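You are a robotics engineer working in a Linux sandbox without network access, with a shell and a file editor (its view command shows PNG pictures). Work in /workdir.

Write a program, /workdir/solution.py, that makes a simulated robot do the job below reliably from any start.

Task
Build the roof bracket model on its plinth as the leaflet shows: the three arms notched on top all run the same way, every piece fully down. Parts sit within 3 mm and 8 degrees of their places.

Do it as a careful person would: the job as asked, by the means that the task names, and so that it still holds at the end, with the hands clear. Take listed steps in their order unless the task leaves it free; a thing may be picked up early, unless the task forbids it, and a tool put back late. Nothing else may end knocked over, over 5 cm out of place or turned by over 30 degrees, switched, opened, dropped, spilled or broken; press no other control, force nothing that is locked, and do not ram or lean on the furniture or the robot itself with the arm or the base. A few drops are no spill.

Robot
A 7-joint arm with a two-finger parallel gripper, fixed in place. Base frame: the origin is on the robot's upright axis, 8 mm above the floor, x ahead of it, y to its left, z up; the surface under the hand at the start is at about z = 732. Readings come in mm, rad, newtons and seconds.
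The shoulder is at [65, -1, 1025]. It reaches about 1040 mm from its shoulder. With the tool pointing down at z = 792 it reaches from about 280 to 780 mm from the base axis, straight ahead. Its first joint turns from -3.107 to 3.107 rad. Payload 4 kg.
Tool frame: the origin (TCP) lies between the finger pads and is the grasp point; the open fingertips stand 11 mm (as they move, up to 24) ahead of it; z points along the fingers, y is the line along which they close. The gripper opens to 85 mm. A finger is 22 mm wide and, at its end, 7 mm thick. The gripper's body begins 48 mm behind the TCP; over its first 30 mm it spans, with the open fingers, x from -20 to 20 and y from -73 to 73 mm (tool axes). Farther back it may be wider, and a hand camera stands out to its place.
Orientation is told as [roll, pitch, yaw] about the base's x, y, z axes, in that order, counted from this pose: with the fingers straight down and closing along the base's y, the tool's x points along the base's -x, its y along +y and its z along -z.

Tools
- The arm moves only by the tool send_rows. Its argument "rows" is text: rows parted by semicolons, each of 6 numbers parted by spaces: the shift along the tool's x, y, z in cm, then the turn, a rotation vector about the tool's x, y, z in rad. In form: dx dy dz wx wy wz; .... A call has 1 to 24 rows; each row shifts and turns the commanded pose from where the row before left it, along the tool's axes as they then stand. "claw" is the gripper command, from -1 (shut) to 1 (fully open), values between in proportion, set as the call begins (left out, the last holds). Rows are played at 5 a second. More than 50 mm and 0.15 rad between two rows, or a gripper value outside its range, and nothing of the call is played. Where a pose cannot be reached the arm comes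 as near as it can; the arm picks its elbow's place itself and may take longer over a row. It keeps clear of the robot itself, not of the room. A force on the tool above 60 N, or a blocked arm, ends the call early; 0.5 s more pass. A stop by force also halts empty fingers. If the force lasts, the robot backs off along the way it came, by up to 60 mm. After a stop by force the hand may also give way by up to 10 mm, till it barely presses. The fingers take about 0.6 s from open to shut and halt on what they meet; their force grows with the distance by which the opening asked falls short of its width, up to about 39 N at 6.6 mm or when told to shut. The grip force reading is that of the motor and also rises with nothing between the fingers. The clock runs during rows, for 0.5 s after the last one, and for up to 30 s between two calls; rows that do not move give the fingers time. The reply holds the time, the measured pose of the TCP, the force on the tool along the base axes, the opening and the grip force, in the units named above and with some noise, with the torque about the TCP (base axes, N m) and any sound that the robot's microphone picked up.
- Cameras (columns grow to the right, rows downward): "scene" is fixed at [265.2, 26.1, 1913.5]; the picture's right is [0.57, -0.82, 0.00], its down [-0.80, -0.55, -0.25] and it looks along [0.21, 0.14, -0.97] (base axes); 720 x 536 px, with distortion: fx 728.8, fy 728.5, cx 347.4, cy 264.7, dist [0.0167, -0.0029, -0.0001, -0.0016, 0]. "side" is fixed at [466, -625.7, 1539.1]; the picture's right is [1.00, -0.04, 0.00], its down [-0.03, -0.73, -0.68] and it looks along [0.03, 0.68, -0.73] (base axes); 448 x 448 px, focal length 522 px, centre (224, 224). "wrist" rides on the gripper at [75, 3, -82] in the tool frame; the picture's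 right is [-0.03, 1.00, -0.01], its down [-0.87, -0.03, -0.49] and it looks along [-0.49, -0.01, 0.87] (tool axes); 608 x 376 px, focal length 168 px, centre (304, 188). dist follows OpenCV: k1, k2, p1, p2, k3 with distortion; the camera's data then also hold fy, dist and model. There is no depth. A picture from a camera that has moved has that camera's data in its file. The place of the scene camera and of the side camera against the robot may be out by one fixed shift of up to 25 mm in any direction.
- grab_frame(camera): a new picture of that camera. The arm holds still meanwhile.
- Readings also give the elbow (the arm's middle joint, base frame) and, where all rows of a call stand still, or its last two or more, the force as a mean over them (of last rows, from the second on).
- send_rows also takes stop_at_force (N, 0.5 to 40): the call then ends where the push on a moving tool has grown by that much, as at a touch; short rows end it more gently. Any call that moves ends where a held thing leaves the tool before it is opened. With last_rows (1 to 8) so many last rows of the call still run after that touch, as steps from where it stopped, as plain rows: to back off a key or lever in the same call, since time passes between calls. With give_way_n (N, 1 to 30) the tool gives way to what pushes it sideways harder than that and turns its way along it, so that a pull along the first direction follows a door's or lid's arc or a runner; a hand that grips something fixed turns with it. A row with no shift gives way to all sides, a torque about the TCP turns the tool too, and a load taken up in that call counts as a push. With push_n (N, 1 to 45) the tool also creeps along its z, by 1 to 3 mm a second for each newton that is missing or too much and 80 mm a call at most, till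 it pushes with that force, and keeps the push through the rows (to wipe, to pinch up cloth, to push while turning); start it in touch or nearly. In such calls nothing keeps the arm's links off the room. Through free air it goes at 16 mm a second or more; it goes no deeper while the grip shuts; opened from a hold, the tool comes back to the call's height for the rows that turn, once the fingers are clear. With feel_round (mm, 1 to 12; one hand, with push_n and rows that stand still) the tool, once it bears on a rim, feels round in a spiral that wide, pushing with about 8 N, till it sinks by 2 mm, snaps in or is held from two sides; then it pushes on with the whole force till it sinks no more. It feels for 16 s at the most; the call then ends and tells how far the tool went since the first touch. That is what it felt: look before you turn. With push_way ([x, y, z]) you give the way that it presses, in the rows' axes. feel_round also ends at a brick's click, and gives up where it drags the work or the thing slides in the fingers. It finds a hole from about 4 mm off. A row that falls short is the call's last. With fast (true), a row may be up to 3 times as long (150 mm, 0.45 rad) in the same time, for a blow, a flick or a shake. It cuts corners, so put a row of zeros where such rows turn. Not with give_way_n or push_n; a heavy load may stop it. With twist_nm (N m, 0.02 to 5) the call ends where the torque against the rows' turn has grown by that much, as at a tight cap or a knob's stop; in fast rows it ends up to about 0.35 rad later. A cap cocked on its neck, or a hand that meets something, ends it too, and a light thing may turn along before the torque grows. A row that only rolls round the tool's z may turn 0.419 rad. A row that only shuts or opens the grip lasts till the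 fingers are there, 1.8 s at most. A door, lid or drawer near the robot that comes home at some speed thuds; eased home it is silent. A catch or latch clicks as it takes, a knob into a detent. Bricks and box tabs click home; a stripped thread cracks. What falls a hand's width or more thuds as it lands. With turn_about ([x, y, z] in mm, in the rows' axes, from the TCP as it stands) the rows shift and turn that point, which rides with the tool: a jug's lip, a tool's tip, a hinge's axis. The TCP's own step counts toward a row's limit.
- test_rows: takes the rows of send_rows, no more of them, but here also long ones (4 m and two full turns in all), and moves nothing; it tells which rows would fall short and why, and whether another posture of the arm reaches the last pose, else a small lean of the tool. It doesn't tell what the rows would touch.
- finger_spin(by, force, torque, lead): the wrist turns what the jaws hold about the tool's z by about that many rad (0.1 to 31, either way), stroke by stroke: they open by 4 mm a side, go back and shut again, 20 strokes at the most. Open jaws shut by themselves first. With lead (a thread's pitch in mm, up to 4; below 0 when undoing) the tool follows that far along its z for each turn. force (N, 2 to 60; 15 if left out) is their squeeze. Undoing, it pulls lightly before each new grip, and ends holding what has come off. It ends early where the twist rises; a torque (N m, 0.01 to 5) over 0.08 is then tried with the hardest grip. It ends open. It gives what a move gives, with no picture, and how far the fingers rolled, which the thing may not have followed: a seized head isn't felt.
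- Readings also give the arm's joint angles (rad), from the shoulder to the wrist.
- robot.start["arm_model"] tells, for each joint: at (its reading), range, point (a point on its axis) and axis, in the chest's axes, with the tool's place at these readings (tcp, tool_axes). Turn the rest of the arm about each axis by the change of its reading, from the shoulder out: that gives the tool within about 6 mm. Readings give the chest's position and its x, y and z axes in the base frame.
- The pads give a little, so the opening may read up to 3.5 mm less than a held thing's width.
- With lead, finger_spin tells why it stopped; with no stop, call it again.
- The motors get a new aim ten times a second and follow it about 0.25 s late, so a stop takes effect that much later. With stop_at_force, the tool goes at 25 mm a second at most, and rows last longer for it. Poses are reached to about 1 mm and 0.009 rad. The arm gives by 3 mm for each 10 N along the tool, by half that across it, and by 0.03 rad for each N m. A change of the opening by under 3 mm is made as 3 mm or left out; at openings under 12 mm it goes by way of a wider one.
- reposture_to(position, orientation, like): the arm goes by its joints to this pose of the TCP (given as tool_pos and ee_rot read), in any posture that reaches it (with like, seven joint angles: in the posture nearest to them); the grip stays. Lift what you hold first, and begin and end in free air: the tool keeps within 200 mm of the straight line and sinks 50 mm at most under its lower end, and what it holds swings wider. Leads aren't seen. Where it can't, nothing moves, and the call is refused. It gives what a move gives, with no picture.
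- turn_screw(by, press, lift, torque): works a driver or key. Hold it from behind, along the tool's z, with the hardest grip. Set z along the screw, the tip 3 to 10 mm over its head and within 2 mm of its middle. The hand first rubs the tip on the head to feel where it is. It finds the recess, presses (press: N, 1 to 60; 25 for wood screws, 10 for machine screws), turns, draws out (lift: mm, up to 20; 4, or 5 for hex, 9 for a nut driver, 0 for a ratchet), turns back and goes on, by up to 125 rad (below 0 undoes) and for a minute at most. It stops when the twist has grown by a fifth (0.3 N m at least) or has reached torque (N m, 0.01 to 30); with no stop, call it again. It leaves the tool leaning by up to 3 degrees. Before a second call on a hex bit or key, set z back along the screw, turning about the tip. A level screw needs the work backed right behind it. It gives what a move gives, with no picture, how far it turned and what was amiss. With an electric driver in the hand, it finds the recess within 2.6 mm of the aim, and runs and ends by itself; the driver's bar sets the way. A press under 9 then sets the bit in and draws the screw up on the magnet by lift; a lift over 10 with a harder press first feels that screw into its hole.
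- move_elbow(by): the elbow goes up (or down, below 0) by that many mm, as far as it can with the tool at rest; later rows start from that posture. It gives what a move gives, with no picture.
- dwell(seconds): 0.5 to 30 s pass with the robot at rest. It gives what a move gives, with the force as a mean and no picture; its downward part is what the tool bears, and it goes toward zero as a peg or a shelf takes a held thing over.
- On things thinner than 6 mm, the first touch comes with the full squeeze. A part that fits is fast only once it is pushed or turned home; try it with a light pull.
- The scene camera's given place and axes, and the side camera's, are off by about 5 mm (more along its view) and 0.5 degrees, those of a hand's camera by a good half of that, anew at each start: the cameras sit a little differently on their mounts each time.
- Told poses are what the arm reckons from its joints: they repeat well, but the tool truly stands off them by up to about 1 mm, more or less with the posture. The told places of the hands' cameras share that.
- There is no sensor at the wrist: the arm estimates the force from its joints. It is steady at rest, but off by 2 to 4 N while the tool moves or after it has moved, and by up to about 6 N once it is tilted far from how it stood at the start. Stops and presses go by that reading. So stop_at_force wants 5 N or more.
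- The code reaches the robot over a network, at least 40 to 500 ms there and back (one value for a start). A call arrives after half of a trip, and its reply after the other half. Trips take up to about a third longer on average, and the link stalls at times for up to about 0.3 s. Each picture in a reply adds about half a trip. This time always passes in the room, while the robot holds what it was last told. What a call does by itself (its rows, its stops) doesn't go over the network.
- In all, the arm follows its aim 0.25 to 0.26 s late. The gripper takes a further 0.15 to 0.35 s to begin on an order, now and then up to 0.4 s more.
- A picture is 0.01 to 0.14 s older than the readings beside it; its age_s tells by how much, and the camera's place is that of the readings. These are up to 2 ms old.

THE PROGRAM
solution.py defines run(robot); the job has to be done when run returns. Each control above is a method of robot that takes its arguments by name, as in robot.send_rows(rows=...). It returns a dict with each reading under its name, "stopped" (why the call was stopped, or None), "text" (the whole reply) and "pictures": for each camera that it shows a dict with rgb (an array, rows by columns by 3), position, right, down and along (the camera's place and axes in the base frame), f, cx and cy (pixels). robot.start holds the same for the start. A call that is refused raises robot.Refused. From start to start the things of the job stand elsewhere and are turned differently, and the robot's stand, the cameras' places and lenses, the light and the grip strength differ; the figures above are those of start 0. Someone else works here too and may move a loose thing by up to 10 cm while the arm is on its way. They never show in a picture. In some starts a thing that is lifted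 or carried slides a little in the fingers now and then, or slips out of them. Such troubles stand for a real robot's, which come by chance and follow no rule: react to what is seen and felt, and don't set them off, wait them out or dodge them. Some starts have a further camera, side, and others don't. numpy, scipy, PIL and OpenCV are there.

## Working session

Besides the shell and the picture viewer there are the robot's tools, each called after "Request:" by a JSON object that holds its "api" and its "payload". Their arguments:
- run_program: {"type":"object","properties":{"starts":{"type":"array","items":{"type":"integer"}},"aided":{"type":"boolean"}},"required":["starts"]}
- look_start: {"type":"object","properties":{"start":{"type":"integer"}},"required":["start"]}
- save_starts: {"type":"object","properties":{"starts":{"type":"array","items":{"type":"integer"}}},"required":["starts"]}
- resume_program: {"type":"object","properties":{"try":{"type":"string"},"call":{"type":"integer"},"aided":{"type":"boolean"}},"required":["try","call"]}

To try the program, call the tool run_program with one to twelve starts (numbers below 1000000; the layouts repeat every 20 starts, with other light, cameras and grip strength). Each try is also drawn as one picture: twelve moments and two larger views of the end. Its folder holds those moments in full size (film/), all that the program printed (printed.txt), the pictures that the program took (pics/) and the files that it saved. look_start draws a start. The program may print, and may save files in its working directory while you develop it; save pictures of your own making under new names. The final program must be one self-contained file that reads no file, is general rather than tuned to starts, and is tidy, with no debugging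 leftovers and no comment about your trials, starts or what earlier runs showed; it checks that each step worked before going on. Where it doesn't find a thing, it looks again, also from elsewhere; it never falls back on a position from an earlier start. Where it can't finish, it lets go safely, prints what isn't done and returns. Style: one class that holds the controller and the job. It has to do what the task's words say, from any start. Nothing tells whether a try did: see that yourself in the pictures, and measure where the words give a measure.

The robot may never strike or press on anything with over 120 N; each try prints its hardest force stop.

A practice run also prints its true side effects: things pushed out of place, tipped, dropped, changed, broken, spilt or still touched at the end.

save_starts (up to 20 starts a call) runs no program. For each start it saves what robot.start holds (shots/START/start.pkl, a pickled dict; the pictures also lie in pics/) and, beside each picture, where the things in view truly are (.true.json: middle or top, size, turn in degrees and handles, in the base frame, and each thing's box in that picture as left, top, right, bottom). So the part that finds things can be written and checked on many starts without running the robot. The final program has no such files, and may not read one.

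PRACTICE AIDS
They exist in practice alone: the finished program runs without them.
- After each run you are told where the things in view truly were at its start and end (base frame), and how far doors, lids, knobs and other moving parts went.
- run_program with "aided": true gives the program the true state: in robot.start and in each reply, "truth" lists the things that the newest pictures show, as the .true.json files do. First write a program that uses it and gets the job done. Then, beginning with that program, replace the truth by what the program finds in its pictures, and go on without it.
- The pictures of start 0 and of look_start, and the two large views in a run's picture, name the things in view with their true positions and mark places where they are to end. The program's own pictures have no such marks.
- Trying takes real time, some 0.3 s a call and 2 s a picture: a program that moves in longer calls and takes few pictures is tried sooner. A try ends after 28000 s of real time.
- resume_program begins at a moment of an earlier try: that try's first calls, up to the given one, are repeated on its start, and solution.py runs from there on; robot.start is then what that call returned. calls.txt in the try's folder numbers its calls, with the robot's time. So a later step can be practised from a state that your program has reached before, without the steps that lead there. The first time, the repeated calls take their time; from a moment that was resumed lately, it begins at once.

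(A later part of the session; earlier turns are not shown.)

```bash
cd /workdir && sed -n 296,310p p2.py; echo ......; sed -n 561,900p p2.py
```

```text
            areas = depth ** 3 / (height * view.focal ** 2)
            spot = np.average(spots, axis=0, weights=areas)
            if (least < areas.sum() < most and norm(spot[:2] - eye[:2]) < 1.3 * height
                    and 170 < norm(spot[:2] - self.shoulder[:2]) < 960):
                found.append((areas.sum(), np.r_[spot[:2], self.table]))
        return [spot for _, spot in sorted(found, key=lambda pair: -pair[0])]

    def find_plinth(self, views, scales):
        """The best fit of the plinth in any of the views, with its scale and view, or None."""
        fits = []
        for view, level in product(views, (0.2, 0.55)):
            hand = hand_mask(view)
            stone = cv2.blur(colour_maps(view, self.tones)[STONE] * ~hand, (3, 3)) > level
            core = cv2.blur(stone.astype(np.float32), (21, 21)) > 0.8
            evidence = np.where(hand, 0, 2.0 * stone - 1).astype(np.float32)
......
        close, centre = [], self.plinth.pose[:3, 3]
        bearing, points = self.to_polar(self.plinth.pose @ self.TOOL_DOWN)[0], self.surroundings()
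        for roll, height, aside, *lean in ((2.3, 170, 60, 0, 0), (1.5, 115, 0, 0.3, 0),
                                           (0.8, 105, -40, 0, 0), (0, 115, 0, -0.3, 0),
                                           (-0.8, 105, 40, 0, 0), (-1.5, 115, 0, 0.3, 0),
                                           (-2.3, 170, -60, 0, 0)):
            tool = self.from_polar(bearing, 0, 0, roll, *lean)
            tool = self.into_reach(moved(tool, centre - apply(tool, (15, aside, height))))
            if self.clearance(tool, FULL_OPEN, points) > 25:
                self.travel(tool)
                close.append(self.look())
        self.calibrate(views + close, (9, 7, 5, 3, 2, 1.5, 1.5))
        self.plan_places()
        for view in views + close:
            self.update_table(view)
        corners = self.obstacles(self.model() + self.loose)
        corners = corners[corners[:, 2] < self.table + 10, :2]
        self.table_outline = ConvexHull(corners).equations

    # ------------------------------------------------------------ picking

    def holds_on(self, piece, to_build):
        """Where the pads can take a piece: the axis they close along, its width there, the spot.

        Holds to build with keep the fingers off the slot or crossing that takes the piece.
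        A tipped arm is held by its upper edge, so that it can be rolled out of the fingers.
        """
        if piece.kind == "column":
            return [(axis, 44, (0, 0, 30)) for axis in (0, 1)]
        if piece.kind == "cap":
            return [(0, 54, (0, -5, 16)), (0, 54, (0, 5, 16)), (1, 54, (-5, 0, 16)), (1, 54, (5, 0, 16))]
        if piece.kind == "block":
            height = 14 if tilt_of(piece.pose) < 2.4 else 8
            ends = [] if to_build else [(0, 32, (0, y, height - 1)) for y in (-5, 5)]
            return [(1, 32, (0, 0, height))] + ends
        if to_build:
            out = 34 if family(piece.kind) == "beam" else 26
            return [(1, 20, (x, 0, 23)) for x in (-out, out)]
        spots = [x for x in (-26, 26, -55, 55, -90, 90) if abs(x) < HALF_LENGTH[family(piece.kind)] - 30]
        if tilt_of(piece.pose) < 0.8:
            return [(1, 20, (x, 0, 16)) for x in spots]
        edge = 11 * np.sign(piece.pose[2, 1])
        return [(2, 28, (x, edge, 14)) for x in spots] + [(1, 20, (x, 0, -1)) for x in spots]

    def grips(self, piece, to_build):
        """Ways to grip a piece where it lies, easiest first."""
        pitches = np.arange(-3, 4) * 0.14 if to_build else np.arange(-10, 11) * PI / 28
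        rolls = (0,) if to_build else np.arange(-4, 5) * 0.1
        options = []
        for (axis, width, spot), way in product(self.holds_on(piece, to_build), (-1, 1)):
            closing, width = way * piece.pose[:3, axis], width * self.scale
            if piece.kind == "column" and tilt_of(piece.pose) > 0.8:
                closing = way * heading(np.arctan2(piece.pose[0, 2], -piece.pose[1, 2]))
            if abs(closing[2]) > 0.6:
                continue
            across = heading(np.arctan2(closing[0], -closing[1]))
            above = pose(apply(piece.pose, np.array(spot) * self.scale))
            above[:3, :3] = np.c_[across, closing, np.cross(across, closing)]
            for pitch, roll in product(pitches, rolls):
                depth = 8 - 8 * min(abs(pitch), 0.5) - (width / 2 + 10) * abs(roll)
                tool = (above @ pose(turn=(0, pitch, 0)) @ pose(turn=(roll, 0, 0))
                        @ pose((0, 0, depth - tip_ahead(width))))
                if arm := self.posture(tool):
                    grip = inv(tool) @ piece.pose
                    cost = norm(spot[:2]) / 20 + 5 * abs(pitch) + 15 * abs(roll) + arm.strain
                    if to_build and is_bar(piece.kind):
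                        cost += self.end_cost(piece.kind, grip)
                    if cost < np.inf:
                        options.append(Record(kind=piece.kind, tool=tool, width=width, grip=grip,
                                              cost=cost + self.whim()))
        return sorted(options, key=lambda option: option.cost)

    def end_cost(self, kind, grip):
        """How poorly the camera sees a held arm's end, the only mark along an upper arm."""
        high = self.shape(kind).high
        end = max(apply(grip, [high * (1, 0, 1), high * (-1, 0, 1)]), key=lambda spot: spot[0])
        _, down, along = apply(inv(self.mount), end)
        if "upper" in kind and -down > 0.94 * self.half_view * along:
            return np.inf
        return abs(end[0] - self.mount[0, 3] - 8) / 20

    def free_grips(self, grips, points):
        """Those of the grips that the hand has room for, each with the opening to come with."""
        for grip in grips:
            for spare in (18, 7):
                grip.opening = grip.width + spare
                stages = [(grip.tool, grip.opening, None), (grip.tool, grip.width, None),
                          (grip.tool @ pose((0, 0, -30)), grip.opening, None),
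                          (self.hover(grip), grip.opening, None),
                          (moved(grip.tool, 25 * UP), grip.width, None),
                          (self.lifted(grip.tool), grip.width, grip)]
                if all(self.clearance(self.into_reach(tool), width, points, held) > 2
                       for tool, width, held in stages):
                    yield grip
                    break

    def seat_for(self, grip, places, points):
        """The place and the pose on it that suit a piece so gripped best, or None."""
        options = []
        for place, turn in product(places, np.arange(0, 6, symmetry(grip.kind))):
            tool = self.plinth.pose @ place.pose @ spin(turn) @ inv(grip.grip)
            if all(self.clearance(moved(tool, rise * UP), grip.width + 8, points) > 0.5
                   for rise in (0, 45)):
                options.append((self.posture(tool).strain, place, turn))
        return min(options, key=lambda option: option[0])[1:] if options else None

    def building_grip(self, piece, places, around, on_model):
        """A grip that takes an upright piece straight to one of the places, or None."""
        if tilt_of(piece.pose) > 0.2:
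            return None
        return next((grip for grip in self.free_grips(self.grips(piece, True), around)
                     if self.seat_for(grip, places, on_model)), None)

    def hover(self, grip):
        return self.into_reach(grip.tool @ pose((-12, 0, -65)))

    def lifted(self, tool):
        return self.into_reach(moved(tool, 50 * UP))

    def sight_from_above(self, piece, grip):
        """The piece and its pose as seen from over the grip, or None if it lies otherwise now."""
        self.set_opening(grip.opening)
        self.travel(self.hover(grip))
        view = self.look()
        self.update_table(view)
        for other, turn in product(self.loose, np.arange(0, 6, symmetry(piece.kind))):
            change = offset(piece.pose, other.pose @ spin(turn))
            if (other.view is view and other.kind == piece.kind
                    and norm(change[:3]) < 12 and norm(change[3:]) < 0.3):
                return other, other.pose @ spin(turn)
        self.forget(piece)
        self.hints.append(self.middle(piece))
        return None

    def pick(self, piece, grip):
        """Grips a piece, checks the hold and lifts it. False if it did not lie as expected."""
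        self.misses += 1
        sighting = self.sight_from_above(piece, grip)
        if sighting is None:
            return False
        piece, where = sighting
        tool = where @ inv(grip.grip)
        if self.clearance(tool, grip.opening, self.surroundings(but=piece)) < 0.5:
            return False
        self.forget(piece)
        self.hints.append(self.middle(piece))
        if (self.creep(tool @ pose((0, 0, -32)), 12, 12) and self.creep(tool @ pose((0, 0, -6)), 9)
                and self.still_there(piece) and self.creep(tool, 9)):
            self.set_opening(grip.width - 7)
            if abs(self.width - grip.width) < 4:
                self.held = Record(kind=piece.kind, width=self.width, sights=[], support=0.75,
                                   grip=self.squared(piece.kind, inv(self.tool) @ where))
                self.move(moved(self.aim, 12 * UP), step=4)
                self.move(self.lifted(tool), step=15, rest=1)
                self.measure_held(self.look())
                self.misses -= 1
                return True
            self.set_opening(grip.opening)
        self.move(tool @ pose((0, 0, -32)), self.hover(grip))
        self.update_table(self.look())
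        return False

    def still_there(self, piece):
        view = self.look()
        fit = fit_pose([(view, self.blockers(view))], self.shape(piece.kind), piece.pose,
                       (1, 1, 0.5, 0.01, 0.01, 0.03))
        return fit.support > 0.45

    def squared(self, kind, grip):
        """A piece's pose in the tool frame once the pads have centred and squared it."""
        if kind != "column":
            axis = grip[:3, np.abs(grip[1, :3]).argmax()]
            grip = moved(grip, turn=np.cross(axis * np.sign(axis[1]), (0, 1, 0)))
        return moved(grip, (0, -apply(grip, 14 * self.scale * UP)[1], 0))

    def let_go(self, opening):
        """Opens the fingers and draws the hand back."""
        self.held = None
        self.set_opening(opening)
        self.move(self.into_reach(self.aim @ pose((0, 0, -25))), step=10)
        self.move(self.into_reach(moved(self.aim, 35 * UP)))

    def free_spots(self, near, taken):
        """Open spots of the table within easy reach and away from the model, nearest first."""
        spots = [np.r_[self.shoulder[:2], self.table] + radius * heading(bearing)
                 for radius in range(360, 661, 30) for bearing in np.arange(-PI, PI, 30 / radius)]
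        spots = [spot for spot in spots if norm(spot - self.plinth.pose[:3, 3]) > 205
                 and (self.table_outline @ np.r_[spot[:2], 1]).max() < -25
                 and norm(taken[:, :2] - spot[:2], axis=1).min() > 55]
        return sorted(spots, key=lambda spot: norm(spot - near))

    def lies_for(self, kind, now):
        """The turns in which a piece so posed may be laid down, most upright first."""
        tilt = tilt_of(now)
        turns = [turn for turn in resting_turns(kind) if norm(turn) < tilt + 0.2]
        if is_bar(kind) and tilt > 0.8:
            turns.append((round(tilt / (PI / 2)) * PI / 2 - self.ROLL_OVER, 0, 0))
        return sorted(turns, key=norm)

    def can_lay(self, grip, turn):
        """Whether the hand stays above the table when it lays a piece down so turned."""
        tool = resting_pose(self.shape(grip.kind), turn, 0, np.zeros(3)) @ inv(grip.grip)
        corners = np.vstack([box(*zip(*each)) for each in hand_boxes(grip.width + 5, 5)])
        return tool[2, 2] < -0.4 and apply(tool, corners)[:, 2].min() > 0.6

    def parking(self, grip, start, turn, points):
        """A tool pose that lays a piece so gripped down in the open, so turned, or None."""
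        shape, low = self.shape(grip.kind), points[points[:, 2] < self.table + 40]
        twins = np.arange(0, 6, symmetry(grip.kind)) if any(turn) else [0]
        turns = [offset(np.eye(4), pose(turn=turn) @ spin(twin))[3:] for twin in twins]
        turns = [turn for turn in turns if self.can_lay(grip, turn)]
        for turn, spot in product(turns, self.free_spots(start[:3, 3], low) if turns else []):
            options = []
            for yaw in np.arange(0, 2 * PI, PI / 8):
                where = resting_pose(shape, turn, yaw, spot)
                tool = where @ inv(grip.grip)
                outline = np.c_[apply(where, shape.corners)[:, :2], np.ones(len(shape.corners))]
                arm = self.posture(tool)
                if (arm and (outline @ self.table_outline.T).max() < 0
                        and box_distance(apply(inv(where), low), shape.low, shape.high) > 30):
                    options.append((arm.strain + norm(offset(start, tool)[3:]) / 5, tool))
            for _, tool in sorted(options, key=lambda option: option[0])[:4]:
                away = self.into_reach(tool @ pose((0, 0, -40)))
                if (min(self.clearance(end, grip.width + 5, points) for end in (tool, away)) > 0.5
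                        and self.route(self.lifted(start), self.lifted(tool), grip.width, grip, points)):
                    return tool
        return None

    def set_down(self):
        """Puts the held piece down on a free spot of the table, as upright as the grip allows."""
        held, points = self.held, self.surroundings()
        start = moved(self.aim, -50 * UP)
        for turn in self.lies_for(held.kind, self.tool @ held.grip):
            tool = self.parking(held, start, turn, points)
            if tool is not None:
                break
        else:
            raise RuntimeError(f"there is no free spot for the {held.kind}")
        self.travel(self.lifted(tool))
        if self.creep(moved(tool, 5 * UP), 8):
            self.creep(moved(tool, -8 * UP), 6, 1)
        piece = Record(kind=held.kind, pose=tool @ held.grip, range=np.inf, view=None)
        self.hints.append(self.middle(piece))
        if turn in resting_turns(held.kind):
            self.loose.append(piece)
            self.let_go(held.width + 10)
        else:
            self.roll_over(piece)
        self.update_table(self.look_at(self.middle(piece)))

    def roll_over(self, piece):
        """Lets go of an arm that stands on an edge and pushes it over with the upper finger."""
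        back = heading(yaw_of(piece.pose) + PI / 2)
        back *= -np.sign(back @ self.tool[:3, 2])
        width, self.held = self.held.width, None
        self.set_opening(width + 3.5)
        self.creep(moved(self.aim, self.scale * (10 * back + 1.5 * UP)), 12, 1.5)
        self.creep(moved(self.aim, self.scale * (10 * back + 2.5 * UP)), 12, 1.5)
        self.let_go(width + 3.5)

    def shift_piece(self, piece):
        """Moves a piece that is tipped, far off or hemmed in to where it is easy to take."""
        points = self.surroundings(but=piece)
        grips = list(self.free_grips(self.grips(piece, False), points))
        for turn, grip in product(self.lies_for(piece.kind, piece.pose), grips):
            held = Record(kind=grip.kind, width=grip.width, grip=self.squared(grip.kind, grip.grip))
            if self.parking(held, grip.tool, turn, points) is not None:
                if self.pick(piece, grip):
                    self.set_down()
                return
        raise RuntimeError(f"the hand can't get at the {piece.kind}")

    # ------------------------------------------------------------ building

    def plan_places(self):
        """Lists the leaflet's steps, with each piece's pose on the plinth."""
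        steps = [[("column", 0, 0, SEAT["plinth"])], [("cap", 0, 0, SEAT["plinth"] + SEAT["column"])]]
        level = SEAT["plinth"] + SEAT["column"] + SEAT["cap"]
        for tier in HALF_LENGTH:
            steps += [[("lower " + tier, 0, 0, level)], [("upper " + tier, PI / 2, 0, level)]]
            if tier in PEG_AT:
                level += SEAT[tier]
                steps.append([("block", i * PI / 2, PEG_AT[tier], level) for i in range(4)])
                level += SEAT["block"]
        self.places = [Record(step=number, kind=kind, piece=None,
                              pose=spin(yaw) @ pose(self.scale * np.array([out, 0, height])))
                       for number, step in enumerate(steps) for kind, yaw, out, height in step]

    def bearers(self, place):
        """The pieces that carry and guide the piece at a place."""
        back = 2 if place.kind == "block" or "upper" in place.kind else 1
        return [other.piece for other in self.places
                if place.step - back <= other.step < place.step] or [self.plinth]

    def seat_pose(self, place):
        """Where a piece has to go, given how the pieces under it really sit."""
        nominal = self.plinth.pose @ place.pose
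        under = [inv(nominal) @ piece.pose for piece in self.bearers(place)]
        if place.kind == "block":
            arm = max(under, key=lambda each: abs(each[0, 0]))
            peg = apply(arm, (np.sign(arm[0, 0]) * norm(place.pose[:2, 3]), 0, 28))
            shift, yaw = peg[:2], wrap(yaw_of(arm), PI)
        elif len(under) < 4:
            shift, yaw = apply(under[0], 30 * UP)[:2], wrap(yaw_of(under[0]), PI / 2)
            play = 0.04 if place.kind == "cap" else 0.008
            yaw -= np.clip(yaw, -play, play)
        else:
            spots = np.array([apply(each, 18 * UP) for each in under[:4]])
            spots = spots[np.argsort(spots[:, 0])]
            shift = np.array([spots[1:3, 0].mean(), spots[[0, 3], 1].mean()])
            yaw = np.arctan2(*(spots[3] - spots[0])[1::-1])
        if "upper" in place.kind:
            notch = apply(under[-1], 20 * UP)
            shift = np.array([notch[0], (notch[1] + shift[1]) / 2])
        return nominal @ pose(np.r_[shift, 0], yaw * UP)

    def measure_bearers(self, place, views):
        for piece in self.bearers(place):
            sights = [(view, self.blockers(view, but=piece)) for view in views]
            fit = fit_pose(sights, self.shape(piece.kind), piece.pose,
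                           (1, 1, 0.3 if piece.kind == "block" else 1, 1e-4, 1e-4, 0.03),
                           (3, 2, 1.5, 1.5))
            if fit.support > 0.45:
                piece.pose = fit.pose
            elif fit.seen > 40:
                raise RuntimeError(f"the {piece.kind} is not where it was")

    def measure_held(self, view):
        """Measures how the piece sits in the fingers. False if it has slid since last seen."""
        held, shape, before = self.held, self.shape(self.held.kind), self.held.grip
        evidence = self.evidence_for(view, held.kind)
        view = Record(**vars(view) | dict(camera=inv(view.tool) @ view.camera, tool=pose()))
        sights, area = [(view, [])], abs(evidence[silhouette(view, shape.solids, before)]).sum()
        twist = 0.05 if held.kind == "column" else 0.005
        firm, slack = (2, 0.5, 0.5, 0.003, 0.01, twist), (5, 0.5, 5, 0.003, 0.2, twist)
        fits = [fit_pose(sights, shape, before, firm),
                fit_pose(sights, shape, before, slack, (6, 4, 3, 2, 1.5, 1.5))]
        if max(fit.support for fit in fits) < held.support - 0.1:
            fits.append(search_pose(sights, [evidence], shape, before,
                                    (25, 0.6, 25, 0.006, 0.6, 2 * twist)))
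```

```bash
cd /workdir && sed -n 901,1300p p2.py; cat mk.sh hooks.py dev.py
```

```text
        def merit(fit):
            cover = evidence[silhouette(view, shape.solids, fit.pose)].sum() / (area + 1)
            doubt = 0.08 * (fit is not fits[0]) + 0.4 * abs(offset(before, fit.pose)[4])
            return fit.support + cover - doubt

        fit = max(fits, key=merit)
        if fit.support < 0.42:
            raise RuntimeError(f"the {held.kind} sits askew in the fingers")
        steady = largest_shift(shape, before, fit.pose) < 1.7
        held.sights, held.support = held.sights + sights if steady else sights, fit.support
        held.grip = fit_pose(held.sights, shape, fit.pose, firm, (1.5, 1.5)).pose
        return steady

    def look_past(self, place, above):
        """Pictures of a place from either side of the held piece, taken as they are asked for."""
        ahead, points = self.held.grip[0, 3], self.surroundings()
        shifts = [(ahead - 60, 32, 0), (ahead - 25, -32, 0)] if is_bar(place.kind) else [
            (-62, 0, 0), (-35, 0, 0)]
        tools = [self.into_reach(moved(above, above[:3, :3] @ shift * (1, 1, 0))) for shift in shifts]
        tools = [tool for tool in tools if self.clearance(tool, self.width, points, self.held) > 6]
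        for tool in tools or [above]:
            self.travel(tool)
            yield self.look()

    def line_up(self, places):
        """Brings the held piece to just above a place. Gives the place and the piece's turn."""
        kind = self.held.kind
        for _ in range(5):
            choice = self.seat_for(self.held, places, self.surroundings())
            if choice is None:
                break
            place, turn = choice
            high, views = self.depth(kind) + (36 if "upper" in kind else 25), []
            for view in self.look_past(place, self.tool_over(place, turn, high)):
                views.append(view)
                if not self.measure_held(view):
                    break
            else:
                self.measure_bearers(place, views)
                self.move(self.tool_over(place, turn, high), step=12)
                if all(self.creep(self.tool_over(place, turn, self.depth(kind) + gap))
                       for gap in (14, 6)):
                    views.append(self.look())
                    if self.measure_held(views[-1]):
                        self.measure_bearers(place, views)
                        return choice
                self.move(moved(self.aim, 25 * UP), step=10)
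        raise RuntimeError(f"the {kind} can't be lined up as it is held")

    def depth(self, kind):
        """How far a piece sinks from where it first meets the model."""
        return self.scale * (14 if "upper" in kind else SINK[family(kind)])

    def tool_over(self, place, turn, height, pull=0.15):
        """The tool pose with the piece so high over its seat, pulled towards the leaflet's place."""
        seat = self.seat_pose(place)
        astray = offset(seat, self.plinth.pose @ place.pose)
        seat = moved(seat, np.clip(astray[:3], -pull, pull) + height * UP,
                     np.clip(astray[5], -pull / 60, pull / 60) * UP)
        return seat @ spin(turn) @ inv(self.held.grip)

    def lower_home(self, place, turn):
        """Lowers the held piece onto its seat, feeling to each side if it catches.

        A block goes only halfway down its peg, since a push on an arm's end tips the model.
        """
        kind, depth = self.held.kind, self.depth(self.held.kind)
        if not self.creep(self.tool_over(place, turn, depth + 3)):
            return False
        if kind == "block":
            return (self.settle(self.tool_over(place, turn, depth + 0.3))
                    and self.creep(self.tool_over(place, turn, depth / 2 + 0.8), 5))
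        for ahead, aside in self.FEEL_SHIFTS:
            shift = apply(spin(yaw_of(self.tool)), (ahead, aside, 0))
            entry = self.scale * SINK[family(kind)] - 4.5
            self.creep(moved(self.tool_over(place, turn, depth + 1), shift))
            if self.creep(moved(self.tool_over(place, turn, entry), shift), 8, 1.2):
                self.creep(self.tool_over(place, turn, -4, pull=0.8), 7, 1)
            if self.tool[2, 3] < self.tool_over(place, turn, 2.5)[2, 3]:
                return True
            self.move(moved(self.aim, 2 * UP), step=1)
        return False

    def put_on(self, places):
        """Lines the held piece up, lowers it home, lets go and checks how it sits."""
        held = self.held
        for _ in range(2):
            place, turn = self.line_up(places)
            if self.lower_home(place, turn):
                break
            self.move(moved(self.aim, (self.depth(held.kind) + 10) * UP), step=4)
        else:
            raise RuntimeError(f"the {held.kind} does not go down")
        place.piece = Record(kind=held.kind, pose=self.seat_pose(place))
        self.let_go(held.width + 9)
        self.inspect(place)
        if held.kind == "block":
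            self.square_block(place, turn, held)

    def square_block(self, place, turn, grip):
        """Turns a block that fell askew on its peg along its arm, by closing the fingers on it."""
        for _ in range(3):
            seat = self.seat_pose(place)
            astray = offset(seat, place.piece.pose)
            if abs(astray[5]) < 0.03:
                break
            tool = moved(seat, np.r_[astray[:2] / 2, 2]) @ spin(turn) @ inv(grip.grip)
            self.travel(moved(tool, 30 * UP))
            if self.creep(moved(tool, 6 * UP)) and self.settle(tool):
                self.set_opening(grip.width - 1)
            self.let_go(grip.width + 9)
            self.inspect(place)

    def is_seated(self, place, views):
        """Whether the pictures show a piece fully down in its place; None if they hardly show it."""
        piece, shape = place.piece, self.shape(place.kind)
        sights = [(view, self.blockers(view, but=piece)) for view in views]
        fits = [fit_pose(sights, shape, piece.pose @ spin(turn), (1.5, 1.5, 0.4, 1e-4, 1e-4, 0.06))
                for turn in ((0, -0.2, 0.2) if place.kind == "block" else (0,))]
        level = max(fits, key=lambda fit: fit.score)
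        if level.seen < 40:
            return None
        if max(self.showing(view, colour_maps(view, self.tones), hand_mask(view), piece)[1]
               for view in views) < 0.4:
            return False
        free = fit_pose(sights, shape, level.pose, (3, 3, 3, 0.1, 0.1, 0.1))
        fit = free if free.support > level.support + 0.1 else level
        corners = apply(inv(self.plinth.pose @ place.pose) @ fit.pose, shape.corners) - shape.corners
        if fit.support < 0.55 or corners[:, 2].max() > 3.5 or norm(corners.mean(0)[:2]) > 4:
            return False
        piece.pose = level.pose
        return True

    def inspect(self, place):
        """Checks a piece just put on; one that sits wrong counts as loose again."""
        views = [self.look()]
        if self.is_seated(place, views):
            return
        spot = self.middle(place.piece)
        views += self.look_round(spot, 2)
        if not self.is_seated(place, views):
            place.piece = None
            self.lose(place.kind, spot)
            raise RuntimeError(f"the {place.kind} does not sit in its place")

    def check_model(self):
        """Looks the model over from the top down and strikes off pieces that left their places."""
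        top = max(self.middle(piece)[2] for piece in self.model())
        views = self.look_round(np.r_[self.plinth.pose[:2, 3], top], 3, 220)
        self.follow_plinth(views)
        for step in sorted({place.step for place in self.places if place.piece}, reverse=True):
            layer = [place for place in self.places if place.step == step]
            for place in layer:
                if place.piece and self.is_seated(place, views) is False:
                    self.lose(place.kind, self.middle(place.piece))
                    place.piece = None
            if any(place.piece for place in layer) and not layer[0].kind.startswith("lower"):
                break
        for view in views:
            self.update_table(view)

    def follow_plinth(self, views):
        """Finds the plinth anew, and with it the model, if it has been moved."""
        sights = [(view, self.blockers(view, but=self.plinth)) for view in views]
        shape, spread = self.shape("plinth"), (3, 3, 0.1, 1e-4, 1e-4, 0.05)
        fit = fit_pose(sights, shape, self.plinth.pose, spread)
        if fit.support < 0.5:
            found = self.find_plinth(views, [round(self.scale, 4)])
            if found is None:
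                raise RuntimeError("the plinth is not where it was")
            fit = fit_pose(sights, shape, moved(found.pose, (self.table - found.pose[2, 3]) * UP), spread)
        turn = yaw_of(fit.pose) - yaw_of(self.plinth.pose)
        change = fit.pose @ spin(wrap(turn, PI / 2) - turn) @ inv(self.plinth.pose)
        if apart(fit.pose, self.plinth.pose) > 2 or abs(wrap(turn, PI / 2)) > 0.02:
            for piece in self.model():
                piece.pose = change @ piece.pose

    def make_room(self):
        """Shifts one piece that the growing model would put out of the hand's way."""
        blocks = sorted((piece for piece in self.loose if piece.kind == "block"),
                        key=lambda piece: apart(piece.pose, self.plinth.pose))
        waiting = self.waiting()
        pairs = list(zip(blocks, [place for place in waiting if place.kind == "block"]))
        pairs += [(piece, place) for piece in self.loose for place in waiting
                  if is_bar(piece.kind) and place.kind == "upper " + family(piece.kind)]
        for piece, place in pairs:
            if place.step <= waiting[0].step + 1 or apart(piece.pose, self.plinth.pose) > 200:
                continue
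            future = [Record(kind=other.kind, pose=self.plinth.pose @ other.pose)
                      for other in self.places if other.step <= place.step and other is not place]
            points = self.obstacles([self.plinth] + future)
            if next(self.free_grips(self.grips(piece, True), points), None) is None:
                self.shift_piece(piece)
                return True
        return False

    def unseen(self):
        """The kinds of which fewer pieces are known than the model still needs."""
        needed = [place.kind for place in self.waiting()]
        known = [family(piece.kind) for piece in self.loose]
        return [kind for kind in dict.fromkeys(needed)
                if known.count(family(kind)) < [family(each) for each in needed].count(family(kind))]

    def follow_hints(self):
        """Looks closely where a piece fell, then where something unexplained showed."""
        visited = []
        while self.hints and self.unseen() and len(visited) < 5:
            spot = self.hints.pop()
            if all(norm(spot - other) > 30 for other in visited):
                visited.append(spot)
                spot = np.r_[spot[:2], max(spot[2], self.table + 20)]
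                views = self.look_round(spot, 3, 190)
                for view in views:
                    self.update_table(view)
                found = [self.find_fallen(kind, spot, views) for kind in self.unseen()]
                if any(found):
                    self.loose.append(max(filter(None, found), key=lambda piece: piece.score))

    def search(self):
        """Looks for the pieces that are not accounted for, in the end all over the table."""
        self.follow_hints()
        for radius, side in self.SWEEPS:
            if self.unseen():
                for view in self.sweep(radius, side):
                    self.update_table(view)
                    if not self.unseen():
                        break
                self.follow_hints()
        if self.unseen():
            raise RuntimeError(f"a {self.unseen()[0]} can't be found")

    def candidates(self, kind):
        """Loose pieces that are or may be of a kind, the likeliest and nearest to the model first."""
        pieces = [piece for piece in self.loose if piece.kind == kind
                  or family(piece.kind) == family(kind) and piece.range > self.CLOSE_RANGE]
        return sorted(pieces, key=lambda piece: (piece.kind != kind,
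                                                 apart(piece.pose, self.plinth.pose)))

    def advance(self):
        """Does the next thing that the model needs."""
        waiting = self.waiting()
        places = [place for place in waiting if place.step == waiting[0].step]
        kind = places[0].kind
        if not self.unseen():
            self.hints = []
        if self.shaken:
            self.shaken = False
            self.check_model()
        elif self.held:
            self.set_down()
        elif self.unseen():
            self.search()
        elif strays := [piece for piece in self.loose if not self.upright(piece)]:
            self.shift_piece(max(strays, key=lambda piece: self.middle(piece)[2]))
        elif not self.candidates(kind):
            for piece in [piece for piece in self.loose if family(piece.kind) == family(kind)]:
                self.forget(piece)
        elif not self.make_room():
            piece = self.candidates(kind)[0]
            around = self.surroundings(but=piece)
            grip = self.building_grip(piece, places, around, self.obstacles(self.model()))
            if piece.kind != kind or (grip is None and piece.range > self.CLOSE_RANGE):
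                self.update_table(self.look_at(self.middle(piece)))
                piece.range = self.CLOSE_RANGE
            elif grip is None:
                self.shift_piece(piece)
            elif self.pick(piece, grip):
                self.put_on(places)

    def build(self):
        """Works on until the model is whole or a long row of attempts has brought nothing."""
        most = idle = 0
        while self.waiting() and idle < 30:
            try:
                self.advance()
            except (RuntimeError, self.robot.Refused) as trouble:
                self.shaken, self.misses = True, self.misses + 1
                print(f"Setback: {trouble}.")
            idle += 1
            if len(self.model()) > most:
                most, idle, self.misses = len(self.model()), 0, 0

    def withdraw(self):
        """Puts down what the hand still holds and takes it up and away from the model."""
        if self.held:
            self.set_down()
        bearing, radius, height, roll, *_ = self.to_polar(self.aim)
        height = max(height, self.table + 340)
        self.travel(self.into_reach(self.from_polar(bearing, min(radius, 450), height, roll)))

    def run(self):
        for stage in (self.survey, self.build, self.withdraw):
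            try:
                stage()
            except (RuntimeError, self.robot.Refused) as trouble:
                print(f"Stopped: {trouble}.")
        if self.places and not self.waiting():
            print("The model is built.")
        else:
            missing = ", ".join(place.kind for place in self.waiting())
            print(f"Not built: {missing or 'the whole model'}.")


def run(robot):
    Builder(robot).run()
#!/bin/sh
# builds solution.py; "final" leaves out the harness
cd /workdir
if [ "$1" = final ]; then cat p1.py p2.py > solution.py; else
{ cat p1.py p2.py; echo; echo "HOOKS = r'''"; cat hooks.py $1; echo "'''"; cat dev.py; } > solution.py; fi
python3 -m py_compile solution.py
for n in 'survey pick put_on set_down shift_piece search look_at check_model line_up'.split():
    if hasattr(Builder, n): trace(n)
@after('calibrate')
def _(b, views, *a):
    yield
    log('cal', len(views), pv(b.plinth.pose), 'scale', round(b.scale, 4), 'fix', dv(np.eye(4), b.camera_fix), vs_truth(b, b.plinth))
@after('survey')
def _(b):
    yield
    for p in b.loose: log(' ', short(p), 'sup', p.support, 'rng', round(p.range), vs_truth(b, p))
@after('pick')
def _(b, piece, grip):
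    r = yield
    if r: log('picked w', b.width, 'exp', grip.width, 'grip', dv(grip.grip, b.held.grip), 'q3', b.joints[2])
    else: log('not picked')
@after('measure_held')
def _(b, view):
    g = b.held.grip.copy()
    r = yield
    log('held' if r else 'SLID', dv(g, b.held.grip), vs_truth(b, Record(kind=b.held.kind, pose=view.tool @ b.held.grip)))
@after('measure_bearers')
def _(b, place, views):
    old = [p.pose.copy() for p in b.bearers(place)]
    yield
    log('bearers', *[dv(o, p.pose) for o, p in zip(old, b.bearers(place))])
@after('settle')
def _(b, goal, *a):
    r = yield
    log('settled', r, len(b.lags), dv(goal, b.tool))
@after('let_go')
def _(b, *a):
    h = b.held and Record(kind=b.held.kind, pose=b.tool @ b.held.grip)
    if not h: log('SQUARED')
    else: log('at release', dv(b.plinth.pose, h.pose), vs_truth(b, h))
    yield
@after('inspect')
def _(b, place):
    yield
    if place.piece: log('inspected', dv(b.plinth.pose @ place.pose, place.piece.pose), 'nominal z', place.pose[2, 3], vs_truth(b, place.piece))
@after('find_fallen')
def _(b, kind, spot, views):
    r = yield
    log('fallen', kind, spot, r and (short(r), round(r.support, 2), vs_truth(b, r)))
@after('lower_home')
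def _(b, place, turn):
    n = len(DEV.calls)
    r = yield
    k = sum(1 for c in DEV.calls[n:] if not isinstance(c[2], str) and c[2].get('stopped')) - (r and place.kind != 'block')
    if k > 0: log('CATCH ' * k, place.kind)


# ================= development harness (not part of the final program)
import pickle, copy, sys, time, traceback
LOG = open(globals().get('LOGNAME', 'log.txt'), 'w')
DEV = Record(calls=[], looks=[], t=0, truth={}, depth=0, b=None)
def log(*a):
    print(f'[{len(DEV.calls)} {DEV.t:.0f}s]' + ' ' * DEV.depth, *[np.round(x, 2).tolist() if isinstance(x, (np.ndarray, float)) else x for x in a], file=LOG, flush=True)
def pv(M):
    return f"({M[0,3]:.1f},{M[1,3]:.1f},{M[2,3]:.1f} y{np.degrees(yaw_of(M)):.1f} t{np.degrees(tilt_of(M)):.1f})"
def dv(A, B):
    o = offset(np.eye(4), inv(A) @ B)
    return "[%.2f %.2f %.2f | %.2f %.2f %.2f]" % (*o[:3], *np.degrees(o[3:]))
def strip(r):
    r = dict(r)
    r['pictures'] = {k: {a: b for a, b in v.items() if a != 'rgb'} for k, v in (r.get('pictures') or {}).items()}
    return r
class Proxy:
    def __init__(s, robot):
        s.robot, s.start, s.Refused = robot, robot.start, robot.Refused
    def __getattr__(s, name):
        def call(**kw):
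            try:
                r = getattr(s.robot, name)(**kw)
            except s.Refused as e:
                DEV.calls.append((name, kw, str(e))); log('REFUSED', name, e); raise
            DEV.calls.append((name, kw, strip(r))); DEV.t = r.get('t', DEV.t)
            if r.get('truth'): DEV.truth = r['truth']
            if r.get('stopped'): log('STOP', r['stopped'][:70], r.get('tool_pos'), r.get('wrist_force'))
            for line in r.get('text', '').split('\n'):
                if 'sound' in line or 'heard' in line: log('SOUND', line)
            return r
        return call
def short(x):
    if isinstance(x, Record):
        return getattr(x, 'kind', 'rec') + (pv(x.pose) if hasattr(x, 'pose') else pv(x.tool) if hasattr(x, 'tool') else '')
    if isinstance(x, np.ndarray): return pv(x) if x.shape == (4, 4) else str(np.round(x, 1)) if x.size < 8 else 'arr'
    if isinstance(x, list): return f'list{len(x)}'
    return str(x)[:40]
def trace(name):
    f = getattr(Builder, name)
    def g(s, *a, **k):
        log(name, *[short(x) for x in a]); DEV.depth += 1
        try: return f(s, *a, **k)
        except RuntimeError as e:
            log('!!', name, e); raise
        finally: DEV.depth -= 1
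    setattr(Builder, name, g)
def vs_truth(b, p):
    if not DEV.truth: return ''
    m = b.middle(p); t = min(DEV.truth, key=lambda t: norm(t['centre'] - m))
    if norm(t['centre'] - m) > 25: return 'T?'
    return f"T[{t['name'][:11]} {np.round(m - t['centre'], 1).tolist()} y{np.degrees(wrap(yaw_of(p.pose) - np.radians(t['yaw']), PI / 2)):.1f} t{t['tilt']}]"
def after(name):
    def deco(h):
        if not hasattr(Builder, name): return
        f = getattr(Builder, name)
        def g(s, *a, **k):
            gen = h(s, *a, **k); next(gen)
            r = f(s, *a, **k)
            try: gen.send(r)
            except StopIteration: pass
            return r
        setattr(Builder, name, g)
    return deco
def state(b):
    cp = lambda p: dict(kind=p.kind, pose=p.pose.copy())
    return dict(loose=[cp(p) for p in b.loose], model=[cp(p) for p in b.model()], scale=b.scale, table=b.table, fix=b.camera_fix.copy(), colour=copy.copy(b.tones),
                held=b.held and dict(kind=b.held.kind, grip=b.held.grip.copy()), leaflet=b.leaflet)
@after('look')
def _(b):
    if DEV.looks: DEV.looks[-1]['after'] = state(b)
    v = yield
    v.call = len(DEV.calls)
    who = [f.name for f in traceback.extract_stack() if hasattr(Builder, f.name)][-2:]
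    DEV.looks.append(dict(call=v.call, who=who, told=v.told, tool=v.tool, width=v.width, focal=v.focal, centre=v.centre, before=state(b), truth=DEV.truth))
exec(HOOKS)
def run(robot):
    b = DEV.b = Builder(Proxy(robot)); t0 = time.process_time()
    try:
        b.run()
    except Exception:
        log(traceback.format_exc()); print(traceback.format_exc()[-300:])
    finally:
        if DEV.looks: DEV.looks[-1]['after'] = state(b)
        log('END cpu', time.process_time() - t0, 'looks', len(DEV.looks))
        pickle.dump(dict(start=strip(robot.start), calls=DEV.calls, looks=DEV.looks), open(globals().get('RECNAME', 'rec.pkl'), 'wb'))
```

```bash
cd /workdir && cat t2.py; echo -----; cat t7.py; echo -----; cat t9.py; echo ----; cat ed.py; echo; cat score.py; cat lg.sh batch.sh; nproc; ls runs | tr '\n' ' '
```

```text
# offline: state before a look -> Builder
from ov import *
exec(open('p2.py').read())
def at(run,call,when='before'):
    d,rec=load(run);L=min(rec['looks'],key=lambda L:abs(L['call']-call));S=L[when]
    if S['leaflet'] is None or L['who'][0]=='survey' or L['who'][1]=='survey':S=dict(next(x for x in rec['looks'] if x['before']['loose'])['before'],loose=[])
    b=Builder(Fake(d,rec));b.scale,b.table,b.camera_fix,b.tones,b.leaflet=S['scale'],S['table'],S['fix'],S['colour'],S['leaflet']
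    if isinstance(b.tones,np.ndarray):b.tones=Record(table=b.tones,stone=np.float32([.9,1,1.1]))
    b.plinth=Record(**S['model'][0]);b.plan_places()
    for p in S['model'][1:]:
        min((q for q in b.places if q.kind==p['kind']),key=lambda q:norm((b.plinth.pose@q.pose-p['pose'])[:3,3])).piece=Record(**p)
    b.loose=[Record(**p,range=400,view=None,support=0) for p in S['loose']]
    b.held=S['held'] and Record(**S['held'],width=L['width']);b.tool=b.aim=L['tool'];b.width=L['width'];b.mount=inv(L['tool'])@L['told']
    b.half_view=L['centre'][1]/L['focal'];X=b.obstacles(b.model()+b.loose);b.table_outline=ConvexHull(X[X[:,2]<b.table+10,:2]).equations
    return b,mkview(d,L,S['fix']),L
-----
# tracking of held pieces over recorded runs
from t2 import *
import glob
for run in sorted(sum([glob.glob(f'runs/{p}*') for p in sys.argv[1:]],[])):
    run=run[5:];d,rec=load(run);ref=None;line=''
    for L in rec['looks']:
        H=L['before']['held']
        if not H or L['who'][-1] not in('pick','look_past','line_up'):continue
        v=mkview(d,L,L['before']['fix']);v.camera=inv(v.tool)@v.camera;v.tool=pose();sh=shape_of(H['kind'],round(L['before']['scale'],4))
        tw=0.05 if H['kind']=='column' else .005
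        firm,slack=(2,.5,.5,.003,.01,tw),(5,.5,5,.003,.2,tw)
        if L['who'][-1]=='pick':
            if line:print(line)
            f=fit_pose([(v,[])],sh,H['grip'],firm);G=f.pose;ref=as_seen(v,sh,G)
            f2=fit_pose([(v,[])],sh,G,slack,(2,1.5,1.5));o=offset(H['grip'],f2.pose)
            line=f"{run[9:]:2} {L['call']:4} {H['kind']:11} {f.support:.2f} z{o[2]:4.1f} p{np.degrees(o[4]):4.1f} :"
        else:
            f=fit_pose([(v,[])],ref,G,slack,(1,1,1))
            line+=f" {f.support:.2f}/{largest_shift(sh,G,f.pose):.1f}"
    print(line)
-----
# real slides from truth
from ov import *
import glob
Z=np.diag([-1.0,1,-1,1])
def toolof(r):return pose(r['tool_pos'],Rotation.from_euler('xyz',r['ee_rot']).as_rotvec())@Z
for run in sorted(sum([glob.glob(f'runs/{p}*') for p in sys.argv[1:]],[])):
    run=run[5:];d,rec=load(run);ref=None
    for i,(n,k,r) in enumerate(rec['calls'],1):
        if isinstance(r,str) or 'tool_pos' not in r or not r.get('truth'):continue
        T=toolof(r);t=min(r['truth'],key=lambda t:norm(t['centre']-apply(T,(0,0,22)))-25*('roof' in t['name'] or 'arm' in t['name']));p=apply(inv(T),t['centre'])
        if 'claw' in k:
            ref=(p,t['name'],T,t['tilt']) if r['grasp_force']>8 and r['grip_width']>15 and abs(p[1])<3 and norm(p)<70 else None;last=p;lt=0;continue
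        if ref and r['grip_width']>15 and t['name']==ref[1] and abs(p[1])<3:
            tilt=np.degrees(tilt_of(T@inv(ref[2])));dt=abs(t['tilt']-tilt) if ref[3]<2 else 0
            if norm((p-last)[::2])>1.7 or abs(dt-lt)>1.4:
                print(run,i,t['name'][:12],'p',ref[0].round(0),'d',(p-ref[0]).round(1),'tilt',t['tilt'],'hand',round(tilt,1),'STOP' if r['stopped'] else '',r['grip_width'],r['grasp_force'],len(k['rows'].split(';')));last=p;lt=dt
----
import re
def sub(f,a,b,n=1):
    s=open(f).read();assert s.count(a)>=1,('missing',a[:60]);assert n==0 or s.count(a)==n,('count',s.count(a),a[:60]);open(f,'w').write(s.replace(a,b))
def span(s,name):
    m=re.search(r'^((?: *@.*\n)*)( *)def '+name+r'\(',s,re.M);assert m,name;ind=len(m.group(2))
    e=re.search(r'\n\n+(?= {0,%d}\S)|\Z'%ind,s[m.end():]);return m.start(),m.end()+e.start()
def put(f,name,new):
    "replaces a def by new text (may hold several defs; empty deletes)"
    s=open(f).read();a,b=span(s,name);new=new.strip('\n')
    open(f,'w').write(s[:a]+new+s[b:] if new else s[:a]+s[b:].lstrip('\n'))
def show(f,*names):
    s=open(f).read()
    for n in names:a,b=span(s,n);print(s[a:b]+'\n')
if __name__=='__main__':
    import sys
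    for n in sys.argv[1:]:show('p2.py' if 'def '+n+'(' in open('p2.py').read() else 'p1.py',n)

# python3 score.py RUNPREFIX : final truth against the places
import sys,glob,re
from replay import *
exec(open('p1.py').read())
NAMES={'model column':'column','large cap block':'cap','small bearing block':'block','lower short arm':'lower short','upper short arm':'upper short','lower long arm':'lower long','upper long arm':'upper long','lower roof beam':'lower beam','upper roof beam':'upper beam'}
for d in sorted(glob.glob(f'runs/{sys.argv[1]}*'),key=lambda d:(d[:8],int(d.split('start')[1]))):
    try:d,rec=load(d)
    except Exception as e:print(d,'no rec',e);continue
    S=rec['looks'][-1]['after'];s=S['scale'];log=open(d+'/log.txt').read()
    R=[r for n,k,r in rec['calls'] if not isinstance(r,str)];T=[r['truth'] for r in R if r.get('truth')]
    out=f"{d[5:]} t{max(r.get('t',0) for r in R):.0f} c{len(R)} n{len(S['model'])-1}"
    if T and S['model']:
        T=T[-1];P=S['model'][0]['pose'].copy();pl=[t for t in T if 'plinth' in t['name']]
        if pl:P[:2,3]=np.clip(P[:2,3],np.array(pl[0]['centre'][:2])-.5,np.array(pl[0]['centre'][:2])+.5)
        places=[('column',0,0,32),('cap',0,0,87)];z=107
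        for tier in HALF_LENGTH:
            places+=[('lower '+tier,0,0,z),('upper '+tier,PI/2,0,z)]
            if tier in PEG_AT:z+=28;places+=[('block',i*PI/2,PEG_AT[tier],z) for i in range(4)];z+=13
        E=[]
        for k,y,o,z in places[:-1]:
            Q=P@spin(y)@pose(s*np.array([o,0,z]));c=apply(Q,shape_of(k,round(s,4)).middle)
            C=[t for t in T if NAMES.get(t['name'])==k]
            if not C:E.append((k,99,99,99,99));continue
            t=min(C,key=lambda t:norm(t['centre']-c));e=t['centre']-c
            E.append((k,norm(e[:2]),e[2],abs(np.degrees(wrap(np.radians(t['yaw'])-yaw_of(Q),symmetry(k)))),t['tilt']))
        w=[max(E,key=lambda e:abs(e[i])) for i in(1,2,3,4)]
        ok=all(np.hypot(e[1],e[2])<3.3 and e[3]<8 and e[4]<4 for e in E) and len(S['model'])==17
        out+=' BAD' if len(S['model'])<17 else f" {'OK ' if ok else 'BAD'} xy {w[0][1]:.1f}({w[0][0]}) z {w[1][2]:.1f} yaw {w[2][3]:.1f}({w[2][0]}) tilt {w[3][4]}"
    if len(S['model'])==17:
        o=offset(S['model'][0]['pose']@spin(PI/2)@pose((0,0,189*s)),S['model'][-1]['pose']);out+=f" top {norm(o[:2]):.1f}/{o[2]:.1f}"
    out+=' |'+''.join(f' {k}{log.count(k)}' for k in('SLID','CATCH','SQUARED','not picked','shift_piece ','search','fallen','REFUSED','Traceback') if k in log)
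    print(out,f"slips{log.count('left the tool')}"*('left the tool' in log),list(dict.fromkeys(l[9:].strip('.\n').replace('the ','') for l in open(d+'/printed.txt') if l.startswith('S') and 'slipped' not in l))[:7] or '')
#!/bin/sh
# lg.sh RUN from to : brief log
awk -F'[[ ]' -v a=$2 -v b=$3 '$2>=a && $2<=b' runs/$1/log.txt | grep -v "look_at\|  held \|bearers\|line_up list\|put_on list\|settled\|picked w\|!! put_on\|!! shift_piece the.*slipped" | sed 's/ T\[.*//; s/ [0-9]*s\]/]/' | cut -c1-${4:-110} | uniq -f1 | head -${5:-30}
#!/bin/sh
# batch.sh seed slip layouts...
s=$1;p=$2;shift;shift
echo "$@" | tr ' ' '\n' | xargs -P2 -I{} python3 sim.py {} $s $p 2>&1 | sort -n | cut -c1-250
2
002_start0 003_start3 004_start3 005_start3 006_start3 007_start3 008_start11 008_start2 009_start0 009_start12 009_start14 009_start16 009_start4 009_start9 010_start0 011_start0 012_start0 013_start0 014_start0 015_start1 015_start2 015_start3 015_start4 016_start1 016_start2 016_start4 017_start10 017_start11 017_start3 017_start5 017_start6 017_start7 017_start8 017_start9 020_start10 020_start11 020_start3 020_start5 020_start6 020_start7 020_start8 020_start9 s00_start0 s00_start1 s00_start10 s00_start11 s00_start12 s00_start13 s00_start14 s00_start15 s00_start16 s00_start17 s00_start18 s00_start19 s00_start2 s00_start3 s00_start4 s00_start5 s00_start6 s00_start7 s00_start8 s00_start9 s01_start0 s01_start1 s01_start2 s01_start3 
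```

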